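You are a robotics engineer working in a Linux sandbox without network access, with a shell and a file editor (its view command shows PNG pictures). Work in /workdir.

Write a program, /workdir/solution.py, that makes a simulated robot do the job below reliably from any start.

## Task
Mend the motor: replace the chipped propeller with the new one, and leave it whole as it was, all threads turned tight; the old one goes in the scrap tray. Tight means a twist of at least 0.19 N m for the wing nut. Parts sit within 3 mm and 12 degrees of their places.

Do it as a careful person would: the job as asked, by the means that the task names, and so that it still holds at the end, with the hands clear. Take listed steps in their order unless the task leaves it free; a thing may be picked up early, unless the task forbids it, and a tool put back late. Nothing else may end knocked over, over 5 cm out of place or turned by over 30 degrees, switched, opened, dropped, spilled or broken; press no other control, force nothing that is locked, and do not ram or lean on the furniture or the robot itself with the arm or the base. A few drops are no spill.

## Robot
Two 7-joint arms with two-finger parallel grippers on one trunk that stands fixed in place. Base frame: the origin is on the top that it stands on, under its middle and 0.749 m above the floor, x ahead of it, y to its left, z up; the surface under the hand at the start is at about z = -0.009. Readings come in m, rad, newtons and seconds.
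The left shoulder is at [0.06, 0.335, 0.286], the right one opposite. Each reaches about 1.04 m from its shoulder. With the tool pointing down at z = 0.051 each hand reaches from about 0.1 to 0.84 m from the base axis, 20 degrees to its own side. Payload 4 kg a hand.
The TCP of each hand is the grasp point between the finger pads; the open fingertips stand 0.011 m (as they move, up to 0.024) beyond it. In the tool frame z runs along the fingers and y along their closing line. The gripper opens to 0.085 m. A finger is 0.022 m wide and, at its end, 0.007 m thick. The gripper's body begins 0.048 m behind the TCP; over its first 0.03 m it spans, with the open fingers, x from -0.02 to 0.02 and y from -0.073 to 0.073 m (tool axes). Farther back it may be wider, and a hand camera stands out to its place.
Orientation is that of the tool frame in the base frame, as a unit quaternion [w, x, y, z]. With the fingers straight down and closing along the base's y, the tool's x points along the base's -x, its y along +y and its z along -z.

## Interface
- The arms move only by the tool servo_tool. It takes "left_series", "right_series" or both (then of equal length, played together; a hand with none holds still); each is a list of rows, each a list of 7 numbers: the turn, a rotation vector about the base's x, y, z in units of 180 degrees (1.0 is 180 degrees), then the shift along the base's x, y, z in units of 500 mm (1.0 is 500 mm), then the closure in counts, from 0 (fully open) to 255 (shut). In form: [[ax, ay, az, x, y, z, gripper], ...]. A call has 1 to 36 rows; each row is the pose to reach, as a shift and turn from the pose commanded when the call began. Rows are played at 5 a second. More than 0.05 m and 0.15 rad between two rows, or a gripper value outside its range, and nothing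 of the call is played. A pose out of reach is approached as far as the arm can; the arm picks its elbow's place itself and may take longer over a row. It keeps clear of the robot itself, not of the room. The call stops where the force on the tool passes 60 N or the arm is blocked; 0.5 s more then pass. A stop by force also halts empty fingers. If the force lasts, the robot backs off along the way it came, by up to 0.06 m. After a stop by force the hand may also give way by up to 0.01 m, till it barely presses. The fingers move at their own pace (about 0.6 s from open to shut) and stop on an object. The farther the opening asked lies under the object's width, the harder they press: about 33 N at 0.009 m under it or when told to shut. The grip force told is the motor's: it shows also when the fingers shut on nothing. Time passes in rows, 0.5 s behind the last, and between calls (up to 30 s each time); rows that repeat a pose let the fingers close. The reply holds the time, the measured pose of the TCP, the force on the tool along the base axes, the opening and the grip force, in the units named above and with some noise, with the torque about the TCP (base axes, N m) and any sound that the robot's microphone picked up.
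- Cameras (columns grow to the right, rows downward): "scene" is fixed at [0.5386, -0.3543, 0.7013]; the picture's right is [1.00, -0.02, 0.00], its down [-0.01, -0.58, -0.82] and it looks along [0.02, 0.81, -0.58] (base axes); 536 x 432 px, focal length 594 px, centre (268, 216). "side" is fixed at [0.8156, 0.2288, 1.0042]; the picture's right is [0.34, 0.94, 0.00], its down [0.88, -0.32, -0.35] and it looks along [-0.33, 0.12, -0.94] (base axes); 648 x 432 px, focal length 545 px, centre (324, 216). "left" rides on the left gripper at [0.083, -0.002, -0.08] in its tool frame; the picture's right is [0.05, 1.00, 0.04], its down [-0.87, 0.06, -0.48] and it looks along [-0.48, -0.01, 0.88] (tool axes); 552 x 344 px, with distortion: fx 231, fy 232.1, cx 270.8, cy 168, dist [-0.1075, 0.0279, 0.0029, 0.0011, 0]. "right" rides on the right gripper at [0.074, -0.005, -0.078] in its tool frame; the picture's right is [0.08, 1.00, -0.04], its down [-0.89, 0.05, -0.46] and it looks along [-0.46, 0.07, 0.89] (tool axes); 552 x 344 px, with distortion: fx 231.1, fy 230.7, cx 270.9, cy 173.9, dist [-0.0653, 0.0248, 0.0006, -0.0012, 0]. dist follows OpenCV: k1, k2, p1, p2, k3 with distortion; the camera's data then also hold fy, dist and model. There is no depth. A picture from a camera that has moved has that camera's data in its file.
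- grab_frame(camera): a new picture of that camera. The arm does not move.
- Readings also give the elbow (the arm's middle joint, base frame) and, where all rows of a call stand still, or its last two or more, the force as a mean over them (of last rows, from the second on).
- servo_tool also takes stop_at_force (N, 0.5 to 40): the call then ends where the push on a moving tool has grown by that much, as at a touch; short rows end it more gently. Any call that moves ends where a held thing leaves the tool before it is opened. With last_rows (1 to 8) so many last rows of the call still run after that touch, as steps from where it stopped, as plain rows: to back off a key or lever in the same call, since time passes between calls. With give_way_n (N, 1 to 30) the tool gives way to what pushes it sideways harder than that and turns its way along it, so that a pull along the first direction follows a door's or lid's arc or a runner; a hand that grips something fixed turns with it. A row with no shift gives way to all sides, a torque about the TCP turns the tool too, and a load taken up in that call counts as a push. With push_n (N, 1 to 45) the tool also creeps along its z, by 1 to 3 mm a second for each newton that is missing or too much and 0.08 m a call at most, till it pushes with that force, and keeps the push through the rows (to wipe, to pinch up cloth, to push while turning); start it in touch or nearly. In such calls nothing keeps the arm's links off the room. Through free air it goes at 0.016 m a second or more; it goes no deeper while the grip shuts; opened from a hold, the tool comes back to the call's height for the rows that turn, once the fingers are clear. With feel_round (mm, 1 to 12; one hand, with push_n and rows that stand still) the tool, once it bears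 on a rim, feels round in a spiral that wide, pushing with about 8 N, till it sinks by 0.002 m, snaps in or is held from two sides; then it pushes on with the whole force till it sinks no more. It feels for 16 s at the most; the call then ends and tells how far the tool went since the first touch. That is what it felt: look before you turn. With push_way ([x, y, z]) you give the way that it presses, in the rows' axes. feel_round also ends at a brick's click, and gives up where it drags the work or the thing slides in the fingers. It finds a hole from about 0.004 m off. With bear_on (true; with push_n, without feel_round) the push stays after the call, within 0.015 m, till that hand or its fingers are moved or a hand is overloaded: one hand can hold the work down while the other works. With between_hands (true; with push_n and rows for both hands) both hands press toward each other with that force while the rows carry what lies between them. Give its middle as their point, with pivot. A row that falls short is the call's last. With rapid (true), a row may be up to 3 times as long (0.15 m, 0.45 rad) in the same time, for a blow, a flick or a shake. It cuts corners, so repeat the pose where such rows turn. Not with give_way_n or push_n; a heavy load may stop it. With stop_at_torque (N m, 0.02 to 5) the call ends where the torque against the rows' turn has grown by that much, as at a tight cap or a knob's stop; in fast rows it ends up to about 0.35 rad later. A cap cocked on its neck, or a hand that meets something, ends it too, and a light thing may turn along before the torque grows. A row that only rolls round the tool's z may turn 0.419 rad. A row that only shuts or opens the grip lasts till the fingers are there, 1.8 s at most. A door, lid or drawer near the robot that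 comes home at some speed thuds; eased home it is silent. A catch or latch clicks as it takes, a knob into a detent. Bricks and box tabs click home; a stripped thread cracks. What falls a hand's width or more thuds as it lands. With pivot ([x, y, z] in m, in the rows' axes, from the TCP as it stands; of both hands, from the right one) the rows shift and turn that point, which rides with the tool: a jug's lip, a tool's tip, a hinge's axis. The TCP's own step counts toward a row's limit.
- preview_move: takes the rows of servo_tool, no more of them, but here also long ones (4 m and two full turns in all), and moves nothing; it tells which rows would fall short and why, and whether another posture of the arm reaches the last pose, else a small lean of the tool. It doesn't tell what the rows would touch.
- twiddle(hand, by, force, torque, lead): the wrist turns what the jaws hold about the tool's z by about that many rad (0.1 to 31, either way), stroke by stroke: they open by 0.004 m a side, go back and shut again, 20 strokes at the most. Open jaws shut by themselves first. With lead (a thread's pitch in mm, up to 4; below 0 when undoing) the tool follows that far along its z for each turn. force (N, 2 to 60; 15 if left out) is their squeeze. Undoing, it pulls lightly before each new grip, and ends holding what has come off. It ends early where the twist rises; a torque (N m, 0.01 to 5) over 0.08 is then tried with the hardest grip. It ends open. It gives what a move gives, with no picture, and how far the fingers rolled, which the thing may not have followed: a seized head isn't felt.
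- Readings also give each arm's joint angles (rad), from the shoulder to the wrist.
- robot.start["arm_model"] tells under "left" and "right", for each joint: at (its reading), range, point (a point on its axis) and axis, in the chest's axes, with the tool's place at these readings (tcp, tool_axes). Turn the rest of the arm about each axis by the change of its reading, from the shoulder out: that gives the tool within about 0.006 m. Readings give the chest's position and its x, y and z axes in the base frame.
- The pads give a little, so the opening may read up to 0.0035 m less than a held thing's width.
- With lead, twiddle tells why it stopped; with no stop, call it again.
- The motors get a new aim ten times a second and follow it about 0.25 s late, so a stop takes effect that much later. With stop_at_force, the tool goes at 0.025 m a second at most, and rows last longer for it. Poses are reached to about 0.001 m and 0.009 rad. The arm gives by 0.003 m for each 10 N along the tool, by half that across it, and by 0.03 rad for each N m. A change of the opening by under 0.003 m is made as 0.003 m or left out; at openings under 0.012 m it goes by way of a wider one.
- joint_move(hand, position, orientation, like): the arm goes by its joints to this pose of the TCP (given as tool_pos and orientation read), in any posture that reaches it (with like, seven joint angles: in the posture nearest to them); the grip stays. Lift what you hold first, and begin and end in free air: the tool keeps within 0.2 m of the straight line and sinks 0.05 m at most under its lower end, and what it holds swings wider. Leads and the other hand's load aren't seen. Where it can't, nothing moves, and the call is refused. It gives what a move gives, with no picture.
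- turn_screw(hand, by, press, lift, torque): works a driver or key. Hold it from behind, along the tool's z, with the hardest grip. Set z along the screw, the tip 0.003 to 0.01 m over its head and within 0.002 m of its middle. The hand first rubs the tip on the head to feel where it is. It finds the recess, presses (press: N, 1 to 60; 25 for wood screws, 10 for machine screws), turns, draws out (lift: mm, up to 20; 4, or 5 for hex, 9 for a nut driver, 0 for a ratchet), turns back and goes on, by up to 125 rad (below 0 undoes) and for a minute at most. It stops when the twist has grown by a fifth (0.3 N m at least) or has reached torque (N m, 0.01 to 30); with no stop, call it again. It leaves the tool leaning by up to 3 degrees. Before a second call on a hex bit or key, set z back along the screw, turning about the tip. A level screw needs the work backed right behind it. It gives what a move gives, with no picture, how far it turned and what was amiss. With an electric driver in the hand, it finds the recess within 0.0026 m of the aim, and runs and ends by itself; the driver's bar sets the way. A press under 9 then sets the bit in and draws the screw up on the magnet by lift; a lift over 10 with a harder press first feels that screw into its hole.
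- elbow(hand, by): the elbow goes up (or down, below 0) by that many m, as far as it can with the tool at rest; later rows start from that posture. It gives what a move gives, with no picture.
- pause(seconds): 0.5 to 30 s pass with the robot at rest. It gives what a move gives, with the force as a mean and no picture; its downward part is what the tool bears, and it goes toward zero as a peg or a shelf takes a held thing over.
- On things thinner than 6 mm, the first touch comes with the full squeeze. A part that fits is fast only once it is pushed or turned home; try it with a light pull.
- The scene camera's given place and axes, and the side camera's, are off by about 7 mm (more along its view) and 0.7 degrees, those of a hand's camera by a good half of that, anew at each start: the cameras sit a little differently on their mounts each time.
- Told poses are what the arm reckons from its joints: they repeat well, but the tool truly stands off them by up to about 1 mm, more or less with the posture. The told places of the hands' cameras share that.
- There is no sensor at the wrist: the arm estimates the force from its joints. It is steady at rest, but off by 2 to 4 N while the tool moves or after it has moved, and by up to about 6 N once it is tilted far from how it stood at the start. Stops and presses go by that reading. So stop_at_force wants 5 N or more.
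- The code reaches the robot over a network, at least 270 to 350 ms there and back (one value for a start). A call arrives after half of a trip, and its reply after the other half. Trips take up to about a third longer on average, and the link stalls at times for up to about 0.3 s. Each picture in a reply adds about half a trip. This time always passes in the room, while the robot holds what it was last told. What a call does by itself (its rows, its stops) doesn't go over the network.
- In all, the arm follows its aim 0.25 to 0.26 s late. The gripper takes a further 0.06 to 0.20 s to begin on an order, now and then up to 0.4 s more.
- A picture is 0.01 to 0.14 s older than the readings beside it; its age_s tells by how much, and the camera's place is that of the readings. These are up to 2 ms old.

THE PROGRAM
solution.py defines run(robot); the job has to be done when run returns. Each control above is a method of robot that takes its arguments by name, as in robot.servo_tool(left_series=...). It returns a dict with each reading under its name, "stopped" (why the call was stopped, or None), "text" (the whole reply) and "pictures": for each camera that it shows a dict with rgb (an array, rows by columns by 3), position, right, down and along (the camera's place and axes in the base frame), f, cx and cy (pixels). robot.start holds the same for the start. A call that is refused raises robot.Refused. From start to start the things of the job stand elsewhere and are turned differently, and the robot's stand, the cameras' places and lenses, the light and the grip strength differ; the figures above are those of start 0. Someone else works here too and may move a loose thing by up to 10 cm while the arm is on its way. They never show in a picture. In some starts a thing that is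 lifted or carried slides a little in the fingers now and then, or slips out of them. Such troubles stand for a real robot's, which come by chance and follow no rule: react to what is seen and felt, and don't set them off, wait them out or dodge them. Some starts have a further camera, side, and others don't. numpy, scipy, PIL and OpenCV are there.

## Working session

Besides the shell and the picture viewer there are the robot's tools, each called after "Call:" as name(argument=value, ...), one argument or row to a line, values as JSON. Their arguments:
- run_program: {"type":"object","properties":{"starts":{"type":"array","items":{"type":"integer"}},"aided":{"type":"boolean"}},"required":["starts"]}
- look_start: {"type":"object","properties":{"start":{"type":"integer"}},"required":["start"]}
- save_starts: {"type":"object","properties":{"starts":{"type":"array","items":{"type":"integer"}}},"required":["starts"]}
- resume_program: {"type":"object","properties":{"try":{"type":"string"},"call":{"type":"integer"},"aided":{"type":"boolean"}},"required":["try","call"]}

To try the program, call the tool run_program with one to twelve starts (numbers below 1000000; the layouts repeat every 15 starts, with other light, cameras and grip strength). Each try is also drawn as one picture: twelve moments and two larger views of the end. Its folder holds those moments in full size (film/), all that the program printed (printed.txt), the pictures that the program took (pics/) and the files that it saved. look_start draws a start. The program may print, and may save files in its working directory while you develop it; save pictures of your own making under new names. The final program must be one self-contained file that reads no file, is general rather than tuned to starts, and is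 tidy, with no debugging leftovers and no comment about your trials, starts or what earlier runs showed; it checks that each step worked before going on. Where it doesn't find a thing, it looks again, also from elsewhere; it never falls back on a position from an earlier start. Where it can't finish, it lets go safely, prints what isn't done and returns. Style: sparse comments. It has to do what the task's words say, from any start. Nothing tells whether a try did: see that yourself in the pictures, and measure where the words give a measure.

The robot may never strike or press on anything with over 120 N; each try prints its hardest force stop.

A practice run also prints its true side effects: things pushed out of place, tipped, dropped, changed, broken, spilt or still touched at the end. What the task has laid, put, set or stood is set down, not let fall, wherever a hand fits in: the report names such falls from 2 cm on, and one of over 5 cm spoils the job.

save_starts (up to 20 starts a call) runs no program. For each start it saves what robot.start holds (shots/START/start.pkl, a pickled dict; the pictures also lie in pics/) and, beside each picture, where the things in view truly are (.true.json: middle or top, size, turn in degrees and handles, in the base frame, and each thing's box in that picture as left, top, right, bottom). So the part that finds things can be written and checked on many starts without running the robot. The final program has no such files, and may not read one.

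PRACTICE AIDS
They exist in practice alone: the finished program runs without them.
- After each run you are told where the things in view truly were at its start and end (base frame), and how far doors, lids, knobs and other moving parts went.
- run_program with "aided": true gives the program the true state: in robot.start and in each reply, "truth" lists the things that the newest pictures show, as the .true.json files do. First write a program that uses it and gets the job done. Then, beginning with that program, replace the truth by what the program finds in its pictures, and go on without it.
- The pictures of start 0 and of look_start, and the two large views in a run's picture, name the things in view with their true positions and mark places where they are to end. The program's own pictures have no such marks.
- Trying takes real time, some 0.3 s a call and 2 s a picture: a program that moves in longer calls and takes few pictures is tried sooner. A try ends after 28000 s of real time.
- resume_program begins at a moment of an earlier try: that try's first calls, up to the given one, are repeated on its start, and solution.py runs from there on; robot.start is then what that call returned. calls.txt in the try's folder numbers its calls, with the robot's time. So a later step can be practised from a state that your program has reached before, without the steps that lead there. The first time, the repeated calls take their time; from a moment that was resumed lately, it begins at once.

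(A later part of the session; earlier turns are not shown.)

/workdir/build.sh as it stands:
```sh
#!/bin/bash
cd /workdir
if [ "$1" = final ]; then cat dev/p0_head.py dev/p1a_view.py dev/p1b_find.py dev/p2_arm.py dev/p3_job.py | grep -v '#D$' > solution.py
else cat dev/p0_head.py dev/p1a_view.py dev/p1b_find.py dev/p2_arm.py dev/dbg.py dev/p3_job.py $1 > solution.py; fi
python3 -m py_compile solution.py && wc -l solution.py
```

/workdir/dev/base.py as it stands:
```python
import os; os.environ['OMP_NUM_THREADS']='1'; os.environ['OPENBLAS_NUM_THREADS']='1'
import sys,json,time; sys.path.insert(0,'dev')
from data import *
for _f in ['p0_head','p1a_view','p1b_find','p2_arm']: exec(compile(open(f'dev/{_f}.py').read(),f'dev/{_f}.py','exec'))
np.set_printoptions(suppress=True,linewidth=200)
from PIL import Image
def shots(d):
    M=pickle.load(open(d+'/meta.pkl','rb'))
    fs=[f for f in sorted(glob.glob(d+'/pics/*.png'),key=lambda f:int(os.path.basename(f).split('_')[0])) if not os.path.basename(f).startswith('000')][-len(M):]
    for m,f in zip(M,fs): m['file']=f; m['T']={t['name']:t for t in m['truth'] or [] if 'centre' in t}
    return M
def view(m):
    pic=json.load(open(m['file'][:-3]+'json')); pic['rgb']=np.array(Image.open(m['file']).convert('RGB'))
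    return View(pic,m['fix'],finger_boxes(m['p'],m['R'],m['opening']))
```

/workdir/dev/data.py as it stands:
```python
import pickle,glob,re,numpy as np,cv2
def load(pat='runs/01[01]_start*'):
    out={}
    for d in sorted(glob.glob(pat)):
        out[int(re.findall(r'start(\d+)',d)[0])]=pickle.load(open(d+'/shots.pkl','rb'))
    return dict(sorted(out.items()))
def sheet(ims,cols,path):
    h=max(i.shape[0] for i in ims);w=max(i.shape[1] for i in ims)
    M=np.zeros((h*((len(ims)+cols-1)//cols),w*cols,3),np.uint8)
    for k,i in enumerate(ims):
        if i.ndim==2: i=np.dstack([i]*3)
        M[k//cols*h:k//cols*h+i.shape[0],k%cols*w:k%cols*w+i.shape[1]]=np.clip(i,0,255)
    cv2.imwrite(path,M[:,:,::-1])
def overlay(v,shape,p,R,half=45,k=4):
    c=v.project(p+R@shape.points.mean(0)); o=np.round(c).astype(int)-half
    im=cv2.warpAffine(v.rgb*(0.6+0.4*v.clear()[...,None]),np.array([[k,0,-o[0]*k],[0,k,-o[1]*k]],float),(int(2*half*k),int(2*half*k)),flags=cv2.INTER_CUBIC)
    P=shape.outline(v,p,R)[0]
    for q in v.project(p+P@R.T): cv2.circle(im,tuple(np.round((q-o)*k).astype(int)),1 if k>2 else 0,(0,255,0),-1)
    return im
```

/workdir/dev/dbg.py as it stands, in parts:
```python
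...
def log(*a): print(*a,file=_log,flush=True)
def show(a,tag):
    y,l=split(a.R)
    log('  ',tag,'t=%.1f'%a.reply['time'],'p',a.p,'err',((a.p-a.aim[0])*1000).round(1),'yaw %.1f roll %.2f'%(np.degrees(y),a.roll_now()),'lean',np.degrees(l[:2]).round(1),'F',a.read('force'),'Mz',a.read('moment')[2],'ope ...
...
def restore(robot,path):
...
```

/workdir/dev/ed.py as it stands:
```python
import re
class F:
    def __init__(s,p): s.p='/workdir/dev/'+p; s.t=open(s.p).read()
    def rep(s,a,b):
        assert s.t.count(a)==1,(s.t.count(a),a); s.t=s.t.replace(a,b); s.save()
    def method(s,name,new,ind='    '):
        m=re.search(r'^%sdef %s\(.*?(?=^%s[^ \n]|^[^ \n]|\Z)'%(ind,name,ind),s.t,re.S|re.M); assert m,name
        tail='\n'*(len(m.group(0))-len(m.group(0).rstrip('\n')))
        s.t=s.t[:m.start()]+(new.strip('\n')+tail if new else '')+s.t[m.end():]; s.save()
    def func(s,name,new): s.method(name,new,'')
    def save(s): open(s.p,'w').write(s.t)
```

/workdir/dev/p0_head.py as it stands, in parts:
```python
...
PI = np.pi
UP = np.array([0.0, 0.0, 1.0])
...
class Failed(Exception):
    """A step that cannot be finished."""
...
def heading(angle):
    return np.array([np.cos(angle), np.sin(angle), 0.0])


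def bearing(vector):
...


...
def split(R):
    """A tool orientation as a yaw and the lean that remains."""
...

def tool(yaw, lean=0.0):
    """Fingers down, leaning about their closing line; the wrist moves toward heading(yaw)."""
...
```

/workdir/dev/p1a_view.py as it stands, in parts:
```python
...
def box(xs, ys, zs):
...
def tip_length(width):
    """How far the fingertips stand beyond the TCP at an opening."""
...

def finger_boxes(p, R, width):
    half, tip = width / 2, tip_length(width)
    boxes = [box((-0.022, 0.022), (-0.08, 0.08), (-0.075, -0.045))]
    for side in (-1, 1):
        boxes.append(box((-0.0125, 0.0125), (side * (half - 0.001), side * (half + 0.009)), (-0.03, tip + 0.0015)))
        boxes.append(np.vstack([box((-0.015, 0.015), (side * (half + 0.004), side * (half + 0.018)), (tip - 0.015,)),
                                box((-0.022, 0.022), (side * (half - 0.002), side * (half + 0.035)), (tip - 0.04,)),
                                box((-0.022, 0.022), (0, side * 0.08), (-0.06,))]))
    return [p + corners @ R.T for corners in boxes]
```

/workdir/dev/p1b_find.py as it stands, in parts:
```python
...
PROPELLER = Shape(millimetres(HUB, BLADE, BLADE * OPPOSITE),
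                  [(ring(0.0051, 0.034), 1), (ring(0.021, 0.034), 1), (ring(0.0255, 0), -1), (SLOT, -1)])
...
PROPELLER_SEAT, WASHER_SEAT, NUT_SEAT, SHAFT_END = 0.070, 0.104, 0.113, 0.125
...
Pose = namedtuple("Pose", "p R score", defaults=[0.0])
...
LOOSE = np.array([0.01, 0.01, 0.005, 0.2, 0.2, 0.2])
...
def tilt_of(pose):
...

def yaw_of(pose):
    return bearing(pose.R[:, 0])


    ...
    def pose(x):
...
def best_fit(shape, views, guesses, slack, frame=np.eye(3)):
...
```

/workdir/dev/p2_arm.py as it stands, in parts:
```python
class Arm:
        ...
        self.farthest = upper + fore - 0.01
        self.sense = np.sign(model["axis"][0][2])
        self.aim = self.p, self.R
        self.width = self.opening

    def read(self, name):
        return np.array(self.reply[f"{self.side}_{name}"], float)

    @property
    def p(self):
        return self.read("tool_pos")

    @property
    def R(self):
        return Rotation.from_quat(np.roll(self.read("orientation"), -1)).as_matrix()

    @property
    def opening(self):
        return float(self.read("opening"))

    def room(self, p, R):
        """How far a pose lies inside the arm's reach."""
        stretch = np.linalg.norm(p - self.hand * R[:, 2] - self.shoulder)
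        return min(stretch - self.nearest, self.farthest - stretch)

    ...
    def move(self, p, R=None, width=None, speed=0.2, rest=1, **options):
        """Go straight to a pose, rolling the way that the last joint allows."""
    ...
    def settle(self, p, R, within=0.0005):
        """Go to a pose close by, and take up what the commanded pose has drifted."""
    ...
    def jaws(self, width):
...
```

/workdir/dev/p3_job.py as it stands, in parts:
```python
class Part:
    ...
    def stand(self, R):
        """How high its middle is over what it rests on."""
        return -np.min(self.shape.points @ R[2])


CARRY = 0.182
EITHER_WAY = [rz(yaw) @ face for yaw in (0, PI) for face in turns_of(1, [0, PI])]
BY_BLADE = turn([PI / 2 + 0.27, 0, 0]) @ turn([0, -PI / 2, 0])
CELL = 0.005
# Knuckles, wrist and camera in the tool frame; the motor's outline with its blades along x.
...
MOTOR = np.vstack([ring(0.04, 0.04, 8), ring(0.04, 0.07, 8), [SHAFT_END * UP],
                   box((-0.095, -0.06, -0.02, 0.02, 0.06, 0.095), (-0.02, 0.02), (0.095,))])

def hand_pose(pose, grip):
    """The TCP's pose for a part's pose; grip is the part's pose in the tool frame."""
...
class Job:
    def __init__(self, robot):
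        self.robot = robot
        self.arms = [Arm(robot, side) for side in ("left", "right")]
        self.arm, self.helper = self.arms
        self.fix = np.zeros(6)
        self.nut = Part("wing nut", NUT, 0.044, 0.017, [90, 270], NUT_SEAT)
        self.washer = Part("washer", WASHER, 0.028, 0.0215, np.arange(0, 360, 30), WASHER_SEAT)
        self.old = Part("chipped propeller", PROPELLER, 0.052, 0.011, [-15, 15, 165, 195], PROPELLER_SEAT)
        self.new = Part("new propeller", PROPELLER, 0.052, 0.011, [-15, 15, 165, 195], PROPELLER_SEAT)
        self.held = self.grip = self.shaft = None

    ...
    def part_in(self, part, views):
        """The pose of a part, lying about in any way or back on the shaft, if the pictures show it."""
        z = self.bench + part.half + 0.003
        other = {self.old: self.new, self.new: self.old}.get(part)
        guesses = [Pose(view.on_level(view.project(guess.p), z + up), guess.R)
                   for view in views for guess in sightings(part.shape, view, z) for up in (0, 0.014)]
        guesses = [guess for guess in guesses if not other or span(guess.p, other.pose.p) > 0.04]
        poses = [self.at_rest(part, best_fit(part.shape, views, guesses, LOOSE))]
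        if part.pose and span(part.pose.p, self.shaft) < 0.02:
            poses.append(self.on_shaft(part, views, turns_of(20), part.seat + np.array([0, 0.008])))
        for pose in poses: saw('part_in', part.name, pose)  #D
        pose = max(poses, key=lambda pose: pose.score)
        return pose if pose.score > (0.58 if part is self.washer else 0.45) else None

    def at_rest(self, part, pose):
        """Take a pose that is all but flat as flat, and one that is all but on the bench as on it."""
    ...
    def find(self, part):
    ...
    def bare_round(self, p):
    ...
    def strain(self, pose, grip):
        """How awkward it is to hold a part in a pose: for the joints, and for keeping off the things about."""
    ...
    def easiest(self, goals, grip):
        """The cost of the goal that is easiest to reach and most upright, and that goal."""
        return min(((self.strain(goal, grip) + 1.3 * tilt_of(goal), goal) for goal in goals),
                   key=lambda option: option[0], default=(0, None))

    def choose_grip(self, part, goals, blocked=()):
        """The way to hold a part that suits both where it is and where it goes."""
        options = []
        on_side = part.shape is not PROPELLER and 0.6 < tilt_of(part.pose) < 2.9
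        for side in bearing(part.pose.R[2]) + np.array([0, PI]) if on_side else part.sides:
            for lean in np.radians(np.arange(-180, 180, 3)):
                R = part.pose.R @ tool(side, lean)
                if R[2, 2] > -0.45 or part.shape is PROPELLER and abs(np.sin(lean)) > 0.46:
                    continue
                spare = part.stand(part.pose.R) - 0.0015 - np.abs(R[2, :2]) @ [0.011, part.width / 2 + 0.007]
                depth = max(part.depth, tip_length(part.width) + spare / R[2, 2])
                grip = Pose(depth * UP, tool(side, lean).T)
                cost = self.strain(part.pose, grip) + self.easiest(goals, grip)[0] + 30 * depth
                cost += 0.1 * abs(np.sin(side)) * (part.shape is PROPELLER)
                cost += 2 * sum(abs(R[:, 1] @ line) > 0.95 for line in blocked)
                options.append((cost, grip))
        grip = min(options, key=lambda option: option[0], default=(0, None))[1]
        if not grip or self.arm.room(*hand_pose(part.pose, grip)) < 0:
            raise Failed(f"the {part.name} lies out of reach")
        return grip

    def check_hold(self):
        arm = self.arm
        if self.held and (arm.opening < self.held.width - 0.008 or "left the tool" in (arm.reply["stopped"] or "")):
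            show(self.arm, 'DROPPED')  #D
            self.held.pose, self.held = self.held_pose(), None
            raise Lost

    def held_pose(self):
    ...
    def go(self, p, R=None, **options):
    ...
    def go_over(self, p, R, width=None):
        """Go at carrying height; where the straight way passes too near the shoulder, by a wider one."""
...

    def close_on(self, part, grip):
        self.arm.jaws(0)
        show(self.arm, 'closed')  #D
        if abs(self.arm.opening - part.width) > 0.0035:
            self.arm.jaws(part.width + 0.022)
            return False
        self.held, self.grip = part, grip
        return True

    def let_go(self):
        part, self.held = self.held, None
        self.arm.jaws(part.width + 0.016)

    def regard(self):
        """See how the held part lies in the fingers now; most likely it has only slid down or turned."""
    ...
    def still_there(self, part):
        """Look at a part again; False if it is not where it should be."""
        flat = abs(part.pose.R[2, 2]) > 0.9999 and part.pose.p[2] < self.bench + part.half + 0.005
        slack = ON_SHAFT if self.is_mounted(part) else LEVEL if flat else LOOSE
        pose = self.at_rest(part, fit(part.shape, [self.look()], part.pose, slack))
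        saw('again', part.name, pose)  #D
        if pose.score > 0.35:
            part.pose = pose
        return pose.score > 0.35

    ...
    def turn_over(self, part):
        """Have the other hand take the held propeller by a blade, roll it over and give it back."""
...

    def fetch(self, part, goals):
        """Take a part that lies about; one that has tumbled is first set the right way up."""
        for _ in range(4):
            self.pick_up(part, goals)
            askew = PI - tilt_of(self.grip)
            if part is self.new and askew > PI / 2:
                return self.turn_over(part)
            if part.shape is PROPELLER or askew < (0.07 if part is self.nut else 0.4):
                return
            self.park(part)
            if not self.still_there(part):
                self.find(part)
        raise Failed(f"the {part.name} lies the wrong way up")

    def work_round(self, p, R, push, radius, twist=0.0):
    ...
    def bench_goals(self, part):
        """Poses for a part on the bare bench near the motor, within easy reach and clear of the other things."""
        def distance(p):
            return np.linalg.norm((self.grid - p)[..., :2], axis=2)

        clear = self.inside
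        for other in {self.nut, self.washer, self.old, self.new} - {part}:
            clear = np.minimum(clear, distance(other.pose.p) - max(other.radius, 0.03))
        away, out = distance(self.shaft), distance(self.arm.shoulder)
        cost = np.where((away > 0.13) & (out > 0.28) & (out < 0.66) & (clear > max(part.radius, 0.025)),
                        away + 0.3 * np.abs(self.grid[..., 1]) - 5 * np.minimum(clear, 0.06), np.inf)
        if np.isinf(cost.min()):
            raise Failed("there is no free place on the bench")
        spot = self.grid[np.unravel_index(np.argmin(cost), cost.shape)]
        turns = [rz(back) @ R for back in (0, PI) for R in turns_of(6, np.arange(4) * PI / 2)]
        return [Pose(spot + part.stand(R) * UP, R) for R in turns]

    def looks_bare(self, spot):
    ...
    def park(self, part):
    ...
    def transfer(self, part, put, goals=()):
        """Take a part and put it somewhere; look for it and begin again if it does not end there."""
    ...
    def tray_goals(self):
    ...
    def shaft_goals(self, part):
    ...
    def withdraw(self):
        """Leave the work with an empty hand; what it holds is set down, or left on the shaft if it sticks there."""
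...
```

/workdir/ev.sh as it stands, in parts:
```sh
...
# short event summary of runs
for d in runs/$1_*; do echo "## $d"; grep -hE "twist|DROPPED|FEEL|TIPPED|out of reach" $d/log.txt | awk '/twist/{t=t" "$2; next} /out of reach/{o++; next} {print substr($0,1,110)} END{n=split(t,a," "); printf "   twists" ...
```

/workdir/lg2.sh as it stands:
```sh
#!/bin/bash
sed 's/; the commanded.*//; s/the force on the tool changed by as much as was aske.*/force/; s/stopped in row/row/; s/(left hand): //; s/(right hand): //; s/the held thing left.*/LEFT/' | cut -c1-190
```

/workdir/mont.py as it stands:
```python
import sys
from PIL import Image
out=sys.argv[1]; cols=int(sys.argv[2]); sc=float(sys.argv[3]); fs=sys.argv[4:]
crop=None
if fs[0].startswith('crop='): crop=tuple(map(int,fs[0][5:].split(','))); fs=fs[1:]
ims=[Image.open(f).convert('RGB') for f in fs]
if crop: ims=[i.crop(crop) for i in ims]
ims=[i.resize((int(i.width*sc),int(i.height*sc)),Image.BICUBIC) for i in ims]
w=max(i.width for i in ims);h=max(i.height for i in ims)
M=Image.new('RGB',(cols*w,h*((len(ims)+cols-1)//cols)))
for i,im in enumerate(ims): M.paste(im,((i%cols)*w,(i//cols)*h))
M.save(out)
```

```bash
cd /workdir; echo "#### 119"; sed -n '/DROPPED/,$p' runs/029_start119/log.txt | ./lg2.sh | sed 's/err \[[^]]*\] //; s/Mz [^ ]* //' | tail -n +25 | grep -E "part_in|closed|regard|shift|force|spot" | head -24; echo "### 117"; sed -n '/DROPPED t=5[78]/,$p' runs/029_start117/log.txt | ./lg2.sh | sed 's/err \[[^]]*\] //; s/Mz [^ ]* //' | grep -E "part_in|closed|regard|shift|force|spot|again"|head -14;  echo "### 115"; sed -n '/DROPPED t=42/,$p' runs/029_start115/log.txt | ./lg2.sh | sed 's/err \[[^]]*\] //; s/Mz [^ ]* //' | grep -E "part_in|closed|regard|shift|force|spot"|head -14; python3 - <<'E'
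exec(open('dev/base.py').read())
import re
fs=[]
for s,k in ((115,-1),(116,-1),(117,-1),(118,-1),(119,-1)):
    L=re.findall(r'^part_in .*? #(\d+)',open(f'runs/029_start{s}/log.txt').read(),re.M); fs.append(shots(f'runs/029_start{s}')[int(L[k])-1]['file'])
os.system('python3 mont.py v/m.png 3 1 '+' '.join(fs))
E
```

```text
#### 119
regard wing nut #33 [0.5234 0.2381 0.0389] yaw -89.6 tilt 89.7 score 0.83 ERR [ 0.4 -0.9 -0.1] yaw 1.4 tilt 89
   shift [0.1 0.5 0.5] turn [-0.2 -0.2 -0.4] 
   go t=312.4 p [0.5299 0.2331 0.0248] yaw -177.0 roll 0.26 lean [-19.9 -20.3] F [-0.2 -0.9  1.8] open 0.0437 row 14 force
   closed t=329.5 p [0.5259 0.2483 0.0205] yaw -176.9 roll 0.23 lean [13.4  0.2] F [ 0.2 -0.2 -0.2] open 0.0443  
spot [ 0.524  0.238 -0.006] clear 0.07762087348130012 valid 1.0 0.0
regard wing nut #39 [0.5235 0.238  0.0396] yaw -92.1 tilt 89.8 score 0.87 ERR [0.5 0.  0.6] yaw -2.1 tilt 90
   shift [-0.1 -0.2 -0.5] turn [7.5 0.4 2. ] 
   go t=342.9 p [0.5239 0.2375 0.0211] yaw -177.9 roll 0.23 lean [ 0.5 -0.1] F [ 0.6 -0.6  1.7] open 0.044 row 15 force
   closed t=360.4 p [0.5256 0.2412 0.0269] yaw -177.8 roll 0.23 lean [2.8 0.3] F [-2.1 -1.2 12.3] open 0.0316  
part_in wing nut #46 [0.5263 0.2449 0.0029] yaw 92.8 tilt 90.9 score 0.77 ERR [ 0.3 -0.1 -0.1] yaw -0.2 tilt 90
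   closed t=403.6 p [0.5275 0.2444 0.026 ] yaw -177.1 roll 0.23 lean [0.2 0.2] F [-0.8 -2.   8.7] open 0.0313  
part_in wing nut #52 [0.5277 0.2484 0.0032] yaw 93.1 tilt 90.7 score 0.76 ERR [ 0.7 -0.6  0.2] yaw 0.1 tilt 90
   closed t=444.4 p [0.5296 0.2486 0.0263] yaw -177.0 roll 0.23 lean [0.1 0.6] F [ 0.5 -0.9  9.1] open 0.0313  
part_in wing nut #58 [0.5296 0.2539 0.0034] yaw 93.6 tilt 91.3 score 0.76 ERR [ 0.6 -0.1  0.4] yaw -0.4 tilt 90
   closed t=488.1 p [0.5306 0.2536 0.0258] yaw -176.2 roll 0.23 lean [0.7 0.1] F [-2.7 -0.4 10.3] open 0.0316  
part_in wing nut #64 [0.53   0.2575 0.0032] yaw 94.0 tilt 91.7 score 0.76 ERR [ 0.  -0.5  0.2] yaw 0.0 tilt 90
   closed t=531.8 p [0.5331 0.2571 0.0263] yaw -175.6 roll 0.23 lean [ 0.3 -5.4] F [-1.7 -1.8 11.2] open 0.0316  
part_in wing nut #70 [0.5329 0.2614 0.0032] yaw 95.2 tilt 91.3 score 0.78 ERR [-0.1 -0.6  0.2] yaw 0.2 tilt 90
   closed t=575.7 p [0.5363 0.2614 0.0256] yaw -174.8 roll 0.24 lean [ 0.4 -5.4] F [ 1.2 -0.5  7.4] open 0.0316  
### 117
part_in washer #73 [0.5951 0.5133 0.0154] yaw -3.3 tilt 23.9 score 0.44 ERR [-613.9  461.3  756.4] yaw 80.7 tilt 0
part_in washer #76 [0.5014 0.6245 0.0242] yaw 124.2 tilt 73.0 score 0.56 ERR [-707.6  572.5  765.2] yaw 28.2 tilt 0
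part_in washer #79 [0.4968 0.6317 0.0157] yaw 123.1 tilt 87.4 score 0.54 ERR [-712.2  579.7  756.7] yaw 27.1 tilt 0
part_in washer #82 [0.3331 0.4962 0.0269] yaw 49.6 tilt 91.1 score 0.69 ERR [-875.9  444.2  767.9] yaw -46.4 tilt 0
again washer #83 [0.3311 0.4983 0.031 ] yaw 50.1 tilt 89.4 score 0.55 ERR [-877.9  446.3  772. ] yaw -45.9 tilt 0
again washer #84 [0.3303 0.4981 0.0301] yaw 51.0 tilt 89.0 score 0.49 ERR [-878.7  446.1  771.1] yaw -45.0 tilt 0
again washer #85 [0.3262 0.5018 0.0345] yaw 52.9 tilt 86.9 score 0.40 ERR [-882.8  449.8  775.5] yaw -43.1 tilt 0
   closed t=671.0 p [0.3202 0.5009 0.0551] yaw -37.9 roll 1.90 lean [ 6.8 -9.2] F [-2.7 -1.6  0.2] open 0.0233  
part_in washer #88 [0.392  0.4416 0.026 ] yaw 140.6 tilt 79.7 score 0.49 ERR [-817.   389.6  767. ] yaw 44.6 tilt 0
part_in washer #91 [ 0.1228  0.6453 -0.0096] yaw 28.0 tilt 119.1 score 0.58 ERR [-1086.2   593.3   731.4] yaw -68.0 tilt 0
part_in washer #94 [0.3315 0.4957 0.0237] yaw 52.6 tilt 88.2 score 0.52 ERR [-877.5  443.7  764.7] yaw -43.4 tilt 0
part_in washer #97 [0.2253 0.5767 0.012 ] yaw 37.6 tilt 84.0 score 0.67 ERR [-983.7  524.7  753. ] yaw -58.4 tilt 0
again washer #98 [0.2256 0.5791 0.0121] yaw 58.3 tilt 81.3 score 0.18 ERR [-983.4  527.1  753.1] yaw -37.7 tilt 0
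part_in washer #101 [0.23   0.582  0.0127] yaw 49.4 tilt 88.2 score 0.49 ERR [-979.   530.   753.7] yaw -46.6 tilt 0
### 115
part_in chipped propeller #47 [0.5485 0.4813 0.0076] yaw 132.8 tilt 180.0 score 0.67 
   closed t=466.9 p [0.5573 0.4784 0.0252] yaw 147.3 roll -0.86 lean [ -0.3 -26.9] F [ 1.2  0.  20.8] open 0.0559  
part_in chipped propeller #53 [0.5475 0.4819 0.0076] yaw 132.9 tilt 180.0 score 0.67 
   go t=507.8 p [0.5543 0.4777 0.0191] yaw 147.7 roll -0.86 lean [  0.8 -26.5] F [2.  3.9 2.6] open 0.0759 row 12 force
part_in chipped propeller #58 [0.5475 0.4819 0.0076] yaw 132.9 tilt 180.0 score 0.66 
   go t=547.0 p [0.5537 0.4731 0.0306] yaw 117.9 roll -1.37 lean [  1.3 -20.6] F [1.4 3.  2.3] open 0.0759 row 11 force
part_in chipped propeller #63 [0.5475 0.4818 0.0076] yaw 132.9 tilt 180.0 score 0.67 
   closed t=595.1 p [0.5538 0.4801 0.0242] yaw 147.8 roll -0.86 lean [  1.  -26.1] F [ 5.  -1.4 19.6] open 0.0556  
part_in chipped propeller #69 [0.5446 0.4833 0.0076] yaw 139.8 tilt 180.0 score 0.67 ERR [0.6 1.3 0.6] yaw -0.2 tilt 180
   go t=635.3 p [0.5494 0.4822 0.019 ] yaw 154.8 roll -0.74 lean [  0.7 -26.3] F [1.2 3.4 2.7] open 0.0759 row 13 force
part_in chipped propeller #74 [0.5444 0.4833 0.0076] yaw 139.9 tilt 180.0 score 0.67 ERR [0.4 1.3 0.6] yaw -0.1 tilt 180
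   go t=674.2 p [0.5457 0.4845 0.0251] yaw 125.0 roll -1.27 lean [ 0.6 -2.1] F [1.7 1.4 2.5] open 0.0759 row 12 force
```

View /workdir/v/m.png

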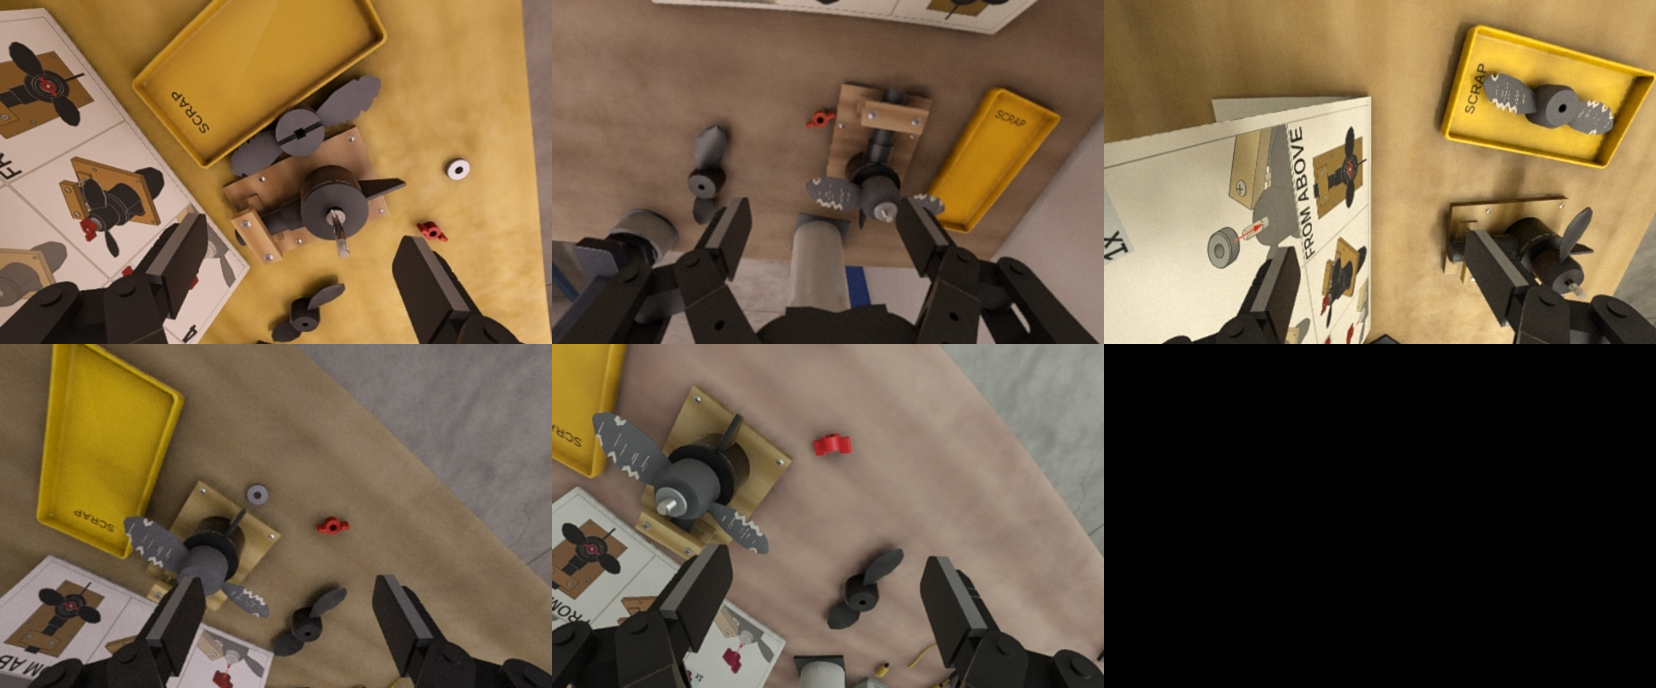

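```bash
cd /workdir/dev; cp p3_job.py p3_job.bak2; cat > _e.py <<'E'
from ed import F
f=F('p2_arm.py')
f.rep('''    def room(self, p, R):''','''    @property
    def tips(self):
        """The height of the fingertips' lowest corner."""
        return self.p[2] + tip_length(self.opening) * self.R[2, 2] - tip_droop(self.R, self.opening)

    def room(self, p, R):''')
f=F('p1a_view.py')
f.rep('''def finger_boxes(''','''def tip_droop(R, width):
    """How far the fingertips' lowest corner lies under their middle."""
    return np.abs(R[2, :2]) @ [0.011, width / 2 + 0.007]


def finger_boxes(''')
f=F('p3_job.py')
f.rep('''        return -np.min(self.shape.points @ R[2])
''','''        return -np.min(self.shape.points @ R[2])

    def across(self, R):
        """Its width between the fingers when it is turned by R in the tool frame."""
        x, y, _ = R @ self.shape.points.T
        return np.ptp(y[np.abs(x) < 0.015])
''')
f.rep('''(-0.02, 0.02), (0.095,))])''','''(-0.02, 0.02), (0.095,)),
                   box((-0.035, 0, 0.035), (-0.095, -0.065, 0.065, 0.095), (0.072,))])''')
f.rep('0.017, [90, 270], NUT_SEAT','0.017, [0, 90, 180, 270], NUT_SEAT')
f.rep('''        poses = [self.at_rest(part, best_fit(part.shape, views, guesses, LOOSE))]
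''','''        poses = [self.at_rest(part, best_fit(part.shape, views, group, LOOSE))
                 for group in ([g for g in guesses if is_flat(g)], [g for g in guesses if not is_flat(g)])]
''')
f.rep('''        pose = max(poses, key=lambda pose: pose.score)
        return pose if pose.score > (0.58 if part is self.washer else 0.45) else None
''','''        return max((pose for pose in poses if pose.score > self.proof_needed(part, pose)),
                   key=lambda pose: pose.score - self.proof_needed(part, pose), default=None)

    def proof_needed(self, part, pose):
        """The score that a sighting must have; much else looks like a washer, above all like one on its rim."""
        if part is not self.washer:
            return 0.45
        aloft = abs(pose.p[2] - part.stand(pose.R) - self.bench) > 0.004
        return 0.56 + (0.07 + 0.1 * aloft) * (not is_flat(pose))
''')
f.rep('''        flat = abs(part.pose.R[2, 2]) > 0.9999 and part''','''        flat = is_flat(part.pose) and part''')
f.rep('+ 1.3 * tilt_of(goal)','+ 2 * tilt_of(goal)')
f.method('choose_grip','''
    def grip_option(self, part, R, least_depth, blocked):
        """The cost and the grip for a hand turned by R; blocked tells on which lines the tips met things, how high."""
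        bottom, top = part.pose.p[2] - part.stand(part.pose.R), part.pose.p[2] + part.stand(-part.pose.R)
        heights = [z for line, z in blocked if abs(R[:, 1] @ line) > 0.8]
        floor = max([bottom] + [z for z in heights if z < top - 0.0045])
        width = part.across(R.T @ part.pose.R)
        spare = part.pose.p[2] - floor - 0.001 - tip_droop(R, width)
        grip = Pose(max(least_depth, tip_length(width) + spare / R[2, 2]) * UP, R.T @ part.pose.R)
        hindered = sum(2 if z > floor else 0.5 for z in heights)
        return self.strain(part.pose, grip) + 30 * grip.p[2] + hindered + (width < part.width - 0.005), grip

    def choose_grip(self, part, goals, blocked=()):
        """The way to hold a part that suits both where it is and where it goes."""
        on_side = part.shape is not PROPELLER and 0.6 < tilt_of(part.pose) < 2.9
        sides = bearing(part.pose.R[2]) + np.array([0, PI]) if on_side else part.sides
        leans = [lean for lean in np.radians(np.arange(-180, 180, 3))
                 if part.shape is not PROPELLER or abs(np.sin(lean)) < 0.46]
        turns = [part.pose.R @ tool(side, lean) for side in sides for lean in leans]
        options = [self.grip_option(part, R, 0 if on_side else part.depth, blocked) for R in turns if R[2, 2] < -0.45]
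        _, grip = min(options, key=lambda option: option[0] + self.easiest(goals, option[1])[0], default=(0, None))
        if not grip or self.arm.room(*hand_pose(part.pose, grip)) < 0:
            raise Failed(f"the {part.name} lies out of reach")
        return grip
''')
f.rep('''        if self.held and (arm.opening < self.held.width - 0.008 or''','''        if self.held and (arm.opening < self.girth - 0.008 or''')
f.rep('self.held = self.grip = self.shaft = None','self.held = self.grip = self.girth = self.shaft = None')
f.method('close_on','''
    def close_on(self, part, grip):
        girth, opened = part.across(grip.R), self.arm.width
        self.arm.jaws(0)
        show(self.arm, 'closed')  #D
        if abs(self.arm.opening - girth) > 0.0035:
            self.arm.jaws(opened)
            return False
        self.held, self.grip, self.girth = part, grip, girth
        return True
''')
f.method('let_go','''
    def let_go(self):
        self.held = None
        self.arm.jaws(self.girth + 0.016)
''')
f.rep('''            self.held.pose, self.held = self.held_pose(), None
''','''            self.held.pose = self.held_pose()
            self.let_go()
''')
f.method('pick_up','''
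    def reach_for(self, part, grip, blocked):
        """Bring the open fingers round a part, looking at it on the way, and close them; True if they hold it."""
        arm = self.arm
        p, R = hand_pose(part.pose, grip)
        self.go_over(p - 0.11 * R[:, 2], R, width=part.across(grip.R) + (0.012 if blocked else 0.024))
        for back, options in ((0.055, {"speed": 0.12}), (0, {"speed": 0.025, "stop_at_force": 8})):
            if not self.still_there(part):
                return False
            p, R = hand_pose(part.pose, grip)
            stopped = arm.move(p - back * R[:, 2], R, **options)
            show(arm, 'reach')  #D
            if stopped:
                break
        else:
            if not self.still_there(part):
                return False
            arm.settle(*hand_pose(part.pose, grip))
        if stopped or not self.close_on(part, grip):
            blocked.append((R[:, 1], arm.tips))
            log('   BLOCKED at', round((arm.tips - self.bench) * 1e3, 1))  #D
        self.go(arm.p - 0.055 * R[:, 2], speed=0.12, rest=0)
        return bool(self.held)

    def pick_up(self, part, goals):
        """Take a part from where it lies, following it if it is moved meanwhile."""
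        blocked = []
        for attempt in range(7):
            if attempt and not self.still_there(part):
                self.find(part)
            if tilt_of(part.pose) > 0.6:
                goals = () if part.shape is PROPELLER else self.bench_goals(part)
            if self.reach_for(part, self.choose_grip(part, goals, blocked), blocked):
                return
        raise Failed(f"the {part.name} could not be picked up")
''')
f.method('fetch','''
    def fetch(self, part, goals):
        """Take a part that lies about; one that is tumbled or hemmed in is first set right on the open bench."""
        for _ in range(5):
            self.pick_up(part, goals)
            askew = PI - tilt_of(self.grip)
            firm = self.grip.p[2] < part.depth + 0.004 and self.girth > part.width - 0.005
            if part is self.new and firm and askew > PI / 2:
                return self.turn_over(part)
            if part is self.old or firm and askew < (0.07 if part is self.nut else 0.5):
                return
            self.park(part)
        raise Failed(f"the {part.name} cannot be set the right way up")
''')
f.rep('''        return [Pose(spot + part.stand(R) * UP, R) for R in turns]
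''','''        outward = heading(bearing(spot - self.arm.shoulder))
        return [Pose(spot + part.stand(R) * UP, R) for R in turns
                if R[:, 2] @ outward < 0.5 and self.bare_round(spot + 0.13 * R[:, 2]) > 0]
''')
f=F('p1b_find.py')
f.rep('''def yaw_of(pose):''','''def is_flat(pose):
    return abs(pose.R[2, 2]) > 0.9999


def yaw_of(pose):''')
E
python3 _e.py; cd ..; cat > dev/x6.py <<'E'
def run(robot):
    import glob,re
    t=robot.start['time']; best=None
    for f in glob.glob('/workdir/runs/*/state_drop*.pkl'):
        d=pickle.load(open(f,'rb'))
        if abs(d['time']-t)<0.05: best=f
    job=restore(robot,best)
    name=re.findall(r'The (.*) is not where.*\nSTATE '+best.split('state_')[1][:-4],open(best.split('state_')[0]+'log.txt').read())[0]
    part={p.name:p for p in(job.nut,job.washer,job.old,job.new)}[name]
    job.girth=part.width; job.let_go()
    try:
        job.find(part)
        if part is job.old: job.transfer(part,job.scrap,job.tray_goals())
        elif part is job.new: job.transfer(part,job.mount,job.shaft_goals(part))
        else: job.transfer(part,job.park)
        print('OK',name)
    except (Failed,robot.Refused) as e: print('FAILED',e)
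    job.withdraw()
E
./build.sh dev/x6.py; for s in 115 116 118 119; do for t in $(grep -h "^STATE drop" runs/029_start$s/log.txt | sed 's/.*t=\([0-9.]*\).*/\1/'); do echo $s $(grep " $t s" runs/029_start$s/calls.txt); done; done
```

```text
1396 solution.py
115 106 223.5 s servo_tool
115 161 344.0 s servo_tool
115 196 420.6 s servo_tool
116 102 250.4 s servo_tool
118 105 221.8 s servo_tool
118 152 331.8 s servo_tool
118 173 373.9 s servo_tool
119 106 220.4 s servo_tool
```

Call:
resume_program(
  try="029_start115",
  call=196,
  aided=true,
)

```text
start 115: the program ran to its end; ended at 709 s after 123 calls; force stops 0; side effects: none; picture: runs/030_start115/film.png
truly, at the start (base frame, m): new propeller middle [0.252, 0.343, 0.007], turned -7.0 degrees; zinc anode washer middle [0.484, 0.414, 0.099], turned 49.0 degrees; wing nut middle [0.484, 0.414, 0.114], turned 49.0 degrees; chipped propeller middle [0.484, 0.414, 0.077], turned 49.0 degrees; scrap tray top [0.604, 0.547, -0.006], turned 43.0 degrees; leaflet middle [0.36, 0.69, 0.123], turned 52.0 degrees; scrap tray middle [0.604, 0.547, 0.001], turned 43.0 degrees
truly, at the end (base frame, m): new propeller middle [0.252, 0.343, 0.007], turned -7.0 degrees; zinc anode washer middle [0.574, 0.279, -0.005], turned 19.0 degrees; wing nut middle [0.483, 0.254, 0.001], turned -90.0 degrees; chipped propeller middle [0.599, 0.558, 0.011], turned 142.0 degrees; scrap tray top [0.598, 0.557, -0.006], turned 54.0 degrees; scrap tray middle [0.598, 0.557, 0.001], turned 54.0 degrees; leaflet middle [0.262, 0.734, 0.123], turned 37.0 degrees
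The chipped propeller is not where it should be; looking for it.
OK chipped propeller
```

Call:
resume_program(
  try="029_start116",
  call=102,
  aided=true,
)

```text
start 116: the program ran to its end; ended at 514 s after 120 calls; force stops 0; side effects: none; picture: runs/031_start116/film.png
truly, at the start (base frame, m): new propeller middle [0.158, -0.123, 0.015], turned 176.0 degrees; zinc anode washer middle [0.23, -0.372, 0.107], turned -84.0 degrees; wing nut middle [0.23, -0.372, 0.122], turned -84.0 degrees; chipped propeller middle [0.23, -0.372, 0.085], turned -84.0 degrees; scrap tray top [0.275, -0.565, 0.002], turned -93.0 degrees; leaflet middle [0.516, -0.246, 0.131], turned -80.0 degrees; yellow plug middle [0.367, 0.099, 0.006], turned -104.0 degrees; scrap tray middle [0.275, -0.565, 0.009], turned -93.0 degrees
truly, at the end (base frame, m): new propeller middle [0.158, -0.123, 0.015], turned 176.0 degrees; zinc anode washer middle [0.23, -0.372, 0.107], turned -84.0 degrees; wing nut middle [0.325, -0.233, 0.009], turned -60.0 degrees; chipped propeller middle [0.23, -0.372, 0.085], turned -84.0 degrees; scrap tray top [0.275, -0.565, 0.002], turned -93.0 degrees; leaflet middle [0.548, -0.246, 0.131], turned -79.0 degrees; yellow plug middle [0.367, 0.099, 0.006], turned -104.0 degrees; scrap tray middle [0.275, -0.565, 0.009], turned -93.0 degrees
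The wing nut is not where it should be; looking for it.
The wing nut is not where it should be; looking for it.
OK wing nut
```

Call:
resume_program(
  try="029_start118",
  call=152,
  aided=true,
)

```text
start 118: the program ran to its end; ended at 394 s after 29 calls; force stops 0; side effects: none; picture: runs/032_start118/film.png
truly, at the start (base frame, m): new propeller middle [0.35, 0.271, 0.008], turned -32.0 degrees; zinc anode washer middle [0.512, 0.374, 0.1], turned 45.0 degrees; wing nut middle [0.512, 0.374, 0.115], turned 45.0 degrees; chipped propeller middle [0.512, 0.374, 0.078], turned 45.0 degrees; scrap tray top [0.64, 0.497, -0.005], turned 52.0 degrees; leaflet middle [0.309, 0.563, 0.124], turned 50.0 degrees; scrap tray middle [0.64, 0.497, 0.002], turned 52.0 degrees
truly, at the end (base frame, m): new propeller middle [0.332, 0.268, 0.008], turned -37.0 degrees; zinc anode washer middle [0.603, 0.24, -0.004], turned 81.0 degrees; wing nut middle [0.512, 0.214, 0.002], turned -90.0 degrees; chipped propeller middle [0.512, 0.374, 0.078], turned 45.0 degrees; scrap tray top [0.64, 0.497, -0.005], turned 52.0 degrees; scrap tray middle [0.64, 0.497, 0.002], turned 52.0 degrees
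OK washer
```

Call:
resume_program(
  try="029_start119",
  call=106,
  aided=true,
)

```text
start 119: the program ran to its end; ended at 433 s after 104 calls; force stops 0; side effects: none; picture: runs/033_start119/film.png
truly, at the start (base frame, m): new propeller middle [0.305, 0.239, 0.01], turned 150.0 degrees; zinc anode washer middle [0.523, 0.398, 0.101], turned 44.0 degrees; wing nut middle [0.523, 0.398, 0.117], turned 44.0 degrees; chipped propeller middle [0.523, 0.398, 0.08], turned 44.0 degrees; scrap tray top [0.664, 0.549, -0.004], turned 52.0 degrees; leaflet middle [0.288, 0.587, 0.125], turned 35.0 degrees; scrap tray middle [0.664, 0.549, 0.004], turned 52.0 degrees; yellow plug middle [0.059, 0.207, 0.001], turned 65.0 degrees
truly, at the end (base frame, m): new propeller middle [0.305, 0.239, 0.01], turned 150.0 degrees; zinc anode washer middle [0.524, 0.399, 0.101], turned 44.0 degrees; wing nut middle [0.523, 0.238, 0.003], turned 90.0 degrees; chipped propeller middle [0.524, 0.398, 0.08], turned 44.0 degrees; scrap tray top [0.664, 0.549, -0.004], turned 52.0 degrees
The wing nut is not where it should be; looking for it.
The wing nut is not where it should be; looking for it.
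OK wing nut
```

```bash
cd /workdir; cat > lg3.sh <<'E'
#!/bin/bash
./lg2.sh | sed 's/err \[[^]]*\] //; s/Mz [^ ]* //; s/ERR.*tilt/T/; s/  */ /g' | grep -E "part_in|closed|regard|force|BLOCK|DROP|LEFT|blocked|reach.*reach|^==" | cut -c1-150
E
chmod +x lg3.sh; cat > leaf.py <<'E'
import pickle,sys,glob
for d in sorted(glob.glob('runs/'+sys.argv[1]+'*')):
    last={}
    for i,s in enumerate(pickle.load(open(f'{d}/meta.pkl','rb'))):
        for t in s['truth'] or []:
            if t['name'] in('leaflet','scrap tray','yellow plug') and 'centre' in t:
                c=(t['centre'],t['yaw']); o=last.setdefault(t['name'],c)
                if max(abs(a-b) for a,b in zip(c[0],o[0]))>0.002: print(d,i,round(s['time'],1),t['name'],o,'->',c); last[t['name']]=c
E
for r in 030_start115 031_start116 033_start119; do echo "### $r"; cat runs/$r/log.txt | ./lg3.sh; python3 leaf.py $r; done
```

```text
### 030_start115
part_in chipped propeller #2 [0.5484 0.4812 0.0076] yaw 132.9 tilt 180.0 score 0.65 
part_in chipped propeller #2 [0. 0. 0.0076] yaw 0.0 tilt 0.0 score 0.00 
== take chipped propeller
 closed t=468.8 p [0.5558 0.4782 0.0244] yaw 147.2 roll -0.86 lean [ 0.4 -26.4] F [ 4.8 -1.2 20.5] open 0.0559 
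 BLOCKED at 15.8
 closed t=491.6 p [0.5588 0.4762 0.0348] yaw 152.9 roll -0.76 lean [ -0.8 -26.8] F [3.1 0.4 7.8] open 0.0516 
== put chipped propeller
 DROPPED t=639.4 p [0.6321 0.5082 0.2167] yaw -153.1 roll 0.17 lean [ 0.1 -17.7] F [ 1.3 2.9 -0.2] open 0.0 ['left hand out of reach, approached as fa
part_in chipped propeller #36 [0.5836 0.5363 0.016 ] yaw 46.8 tilt 165.7 score 0.67 T 166
part_in chipped propeller #36 [0. 0. 0.0076] yaw 0.0 tilt 0.0 score 0.00 T 166
== take chipped propeller
 closed t=682.9 p [0.5855 0.5341 0.027 ] yaw -148.3 roll 0.19 lean [-14.1 -3.8] F [2.7 1. 1.2] open 0.0513 
== put chipped propeller
regard chipped propeller #41 [0.5995 0.5586 0.0453] yaw -36.7 tilt 179.6 score 0.51 T 180
 go t=700.3 p [0.599 0.5587 0.0227] yaw 127.4 roll -1.32 lean [-0.2 -0.4] F [-1.1 1.6 1.5] open 0.0513 row 15 force
runs/030_start115 17 542.8 leaflet ([0.36, 0.69, 0.123], 52.0) -> ([0.266, 0.723, 0.123], 35.0)
runs/030_start115 24 580.9 leaflet ([0.266, 0.723, 0.123], 35.0) -> ([0.262, 0.734, 0.123], 37.0)
### 031_start116
part_in wing nut #2 [ 0.2943 -0.2793 0.0092] yaw 127.1 tilt 0.0 score 0.64 T 0
part_in wing nut #2 [ 0.2948 -0.2797 0.0092] yaw 126.9 tilt 180.0 score 0.58 T 0
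== take wing nut
 reach t=289.9 p [ 0.2955 -0.2776 0.0318] yaw -142.4 roll 0.44 lean [ 0.3 -3. ] F [ 0.8 -0.7 -0.2] open 0.0684 row 12 force
 BLOCKED at 16.0
 closed t=307.3 p [ 0.2957 -0.2783 0.0382] yaw -142.4 roll 0.44 lean [ 0.2 -2.7] F [ 1.2 1.4 -0.5] open 0.0441 
regard wing nut #10 [ 0.3247 -0.233 0.0438] yaw 120.4 tilt 0.3 score 0.87 T 0
 go t=322.4 p [ 0.327 -0.2319 0.038 ] yaw -149.6 roll 0.17 lean [ 0.3 -2.9] F [0.8 0.1 1.2] open 0.0441 row 15 force
 closed t=342.0 p [ 0.326 -0.2337 0.0253] yaw -149.7 roll 0.18 lean [0.3 0.2] F [ 1.1 0.4 -0.3] open 0.0441 
 go t=344.1 p [ 0.3256 -0.2348 0.0801] yaw -149.7 roll 0.18 lean [0.4 0.2] F [-0.1 -0.3 -1.8] open 0.0232 row 5 LEFT
 DROPPED t=344.1 p [ 0.3256 -0.2348 0.0801] yaw -149.7 roll 0.18 lean [0.4 0.2] F [-0.1 -0.3 -1.8] open 0.0232 row 5 LEFT
part_in wing nut #16 [ 0.4521 -0.1172 0.0382] yaw 80.0 tilt 25.3 score 0.45 T 90
part_in wing nut #16 [ 0.3563 -0.2365 0.008 ] yaw 75.3 tilt 89.8 score 0.66 T 90
== take wing nut
 closed t=396.5 p [ 0.364 -0.2377 0.0243] yaw 165.1 roll -0.55 lean [ 0.1 -25.9] F [-1. 0.7 7. ] open 0.0433 
 go t=409.3 p [ 0.3157 -0.2218 0.0492] yaw 129.8 roll -1.28 lean [ 0.1 63. ] F [-2.3 1.1 -2.8] open 0.022 row 9 LEFT
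 DROPPED t=409.3 p [ 0.3157 -0.2218 0.0492] yaw 129.8 roll -1.28 lean [ 0.1 63. ] F [-2.3 1.1 -2.8] open 0.022 row 9 LEFT
part_in wing nut #23 [ 0.3251 -0.2497 0.0092] yaw 1.1 tilt 0.0 score 0.67 T 0
part_in wing nut #23 [ 0.3236 -0.2508 0.0042] yaw -0.7 tilt 168.5 score 0.56 T 0
== take wing nut
 closed t=453.6 p [ 0.3248 -0.2464 0.026 ] yaw -89.3 roll 1.28 lean [-0.1 -8.9] F [ 0.1 -0.6 1.5] open 0.0441 
regard wing nut #28 [ 0.3247 -0.2327 0.0431] yaw -59.6 tilt 0.1 score 0.86 T 0
 go t=470.3 p [ 0.327 -0.231 0.0274] yaw -150.7 roll 0.16 lean [ 0.1 -9. ] F [ 1.1 -0.7 1.3] open 0.0441 row 15 force
 closed t=490.4 p [ 0.3246 -0.2325 0.0268] yaw -150.2 roll 0.17 lean [-0.1 -0.1] F [ 0. 0.2 -0.8] open 0.0441 
== put wing nut
regard wing nut #33 [ 0.3243 -0.2332 0.0439] yaw -60.4 tilt 0.2 score 0.90 T 0
 go t=505.8 p [ 0.3243 -0.2331 0.0268] yaw -150.1 roll 0.18 lean [-0.1 0.1] F [ 0.9 -0.6 0.9] open 0.0441 row 15 force
runs/031_start116 20 405.9 leaflet ([0.516, -0.246, 0.131], -80.0) -> ([0.548, -0.246, 0.131], -79.0)
### 033_start119
part_in wing nut #2 [0.4986 0.2947 0.0041] yaw 139.7 tilt 0.0 score 0.34 T 90
part_in wing nut #2 [0.498 0.2953 0.0032] yaw 156.3 tilt 90.2 score 0.62 T 90
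== take wing nut
 closed t=254.7 p [0.4956 0.2909 0.0189] yaw 67.0 roll -1.88 lean [ 1.2 -17.9] F [ 0.2 -0.7 0.4] open 0.0437 
regard wing nut #7 [0.5228 0.2376 0.0385] yaw -90.3 tilt 89.8 score 0.86 T 89
 go t=272.1 p [0.5281 0.2339 0.0244] yaw -176.6 roll 0.26 lean [-19.6 -17.5] F [-0.5 0.3 1.6] open 0.0437 row 13 force
 go t=274.3 p [0.5281 0.2327 0.1482] yaw -176.7 roll 0.26 lean [-19.5 -17.2] F [ 0. 1.5 -1.1] open 0.0 row 7 LEFT
 DROPPED t=274.3 p [0.5281 0.2327 0.1482] yaw -176.7 roll 0.26 lean [-19.5 -17.2] F [ 0. 1.5 -1.1] open 0.0 row 7 LEFT
part_in wing nut #10 [0.4858 0.2344 0.0041] yaw -11.7 tilt 0.0 score 0.27 T 90
part_in wing nut #10 [0.4859 0.2363 0.0032] yaw 142.1 tilt 90.2 score 0.78 T 90
== take wing nut
 closed t=319.3 p [0.4902 0.2433 0.0193] yaw -127.7 roll 1.11 lean [ 0.6 -26.3] F [0. 0.9 0.5] open 0.0431 
regard wing nut #15 [0.5233 0.2383 0.0396] yaw 90.5 tilt 0.1 score 0.85 T 1
 go t=336.7 p [0.5086 0.2335 0.0127] yaw -160.8 roll 0.55 lean [ 0. 63.1] F [1.7 0. 1.7] open 0.0431 row 15 force
 closed t=354.5 p [0.524 0.239 0.021] yaw 177.9 roll 0.16 lean [-0.1 -0.3] F [0.1 0. 0.7] open 0.044 
== put wing nut
regard wing nut #20 [0.5236 0.2382 0.0389] yaw 90.2 tilt 0.1 score 0.91 T 0
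 go t=366.6 p [0.5236 0.2382 0.0397] yaw 180.0 roll 0.20 lean [ 0. -0.2] F [ 0.1 -1.4 0.8] open 0.0096 row 5 LEFT
 DROPPED t=366.6 p [0.5236 0.2382 0.0397] yaw 180.0 roll 0.20 lean [ 0. -0.2] F [ 0.1 -1.4 0.8] open 0.0096 row 5 LEFT
part_in wing nut #23 [0.5181 0.24 0.0041] yaw 73.2 tilt 0.0 score 0.78 T 0
part_in wing nut #23 [0.5189 0.2405 0.0041] yaw 73.0 tilt 180.0 score 0.62 T 0
== take wing nut
 closed t=409.7 p [0.5177 0.2403 0.0216] yaw 163.3 roll -0.10 lean [-0.1 0.2] F [-0.2 -0.7 -0.2] open 0.044 
== put wing nut
regard wing nut #28 [0.5234 0.2381 0.0388] yaw 89.7 tilt 0.3 score 0.92 T 0
 go t=424.6 p [0.5232 0.2379 0.0216] yaw -179.8 roll 0.20 lean [0.1 0.1] F [ 0. -0.1 0.5] open 0.044 row 16 force
```

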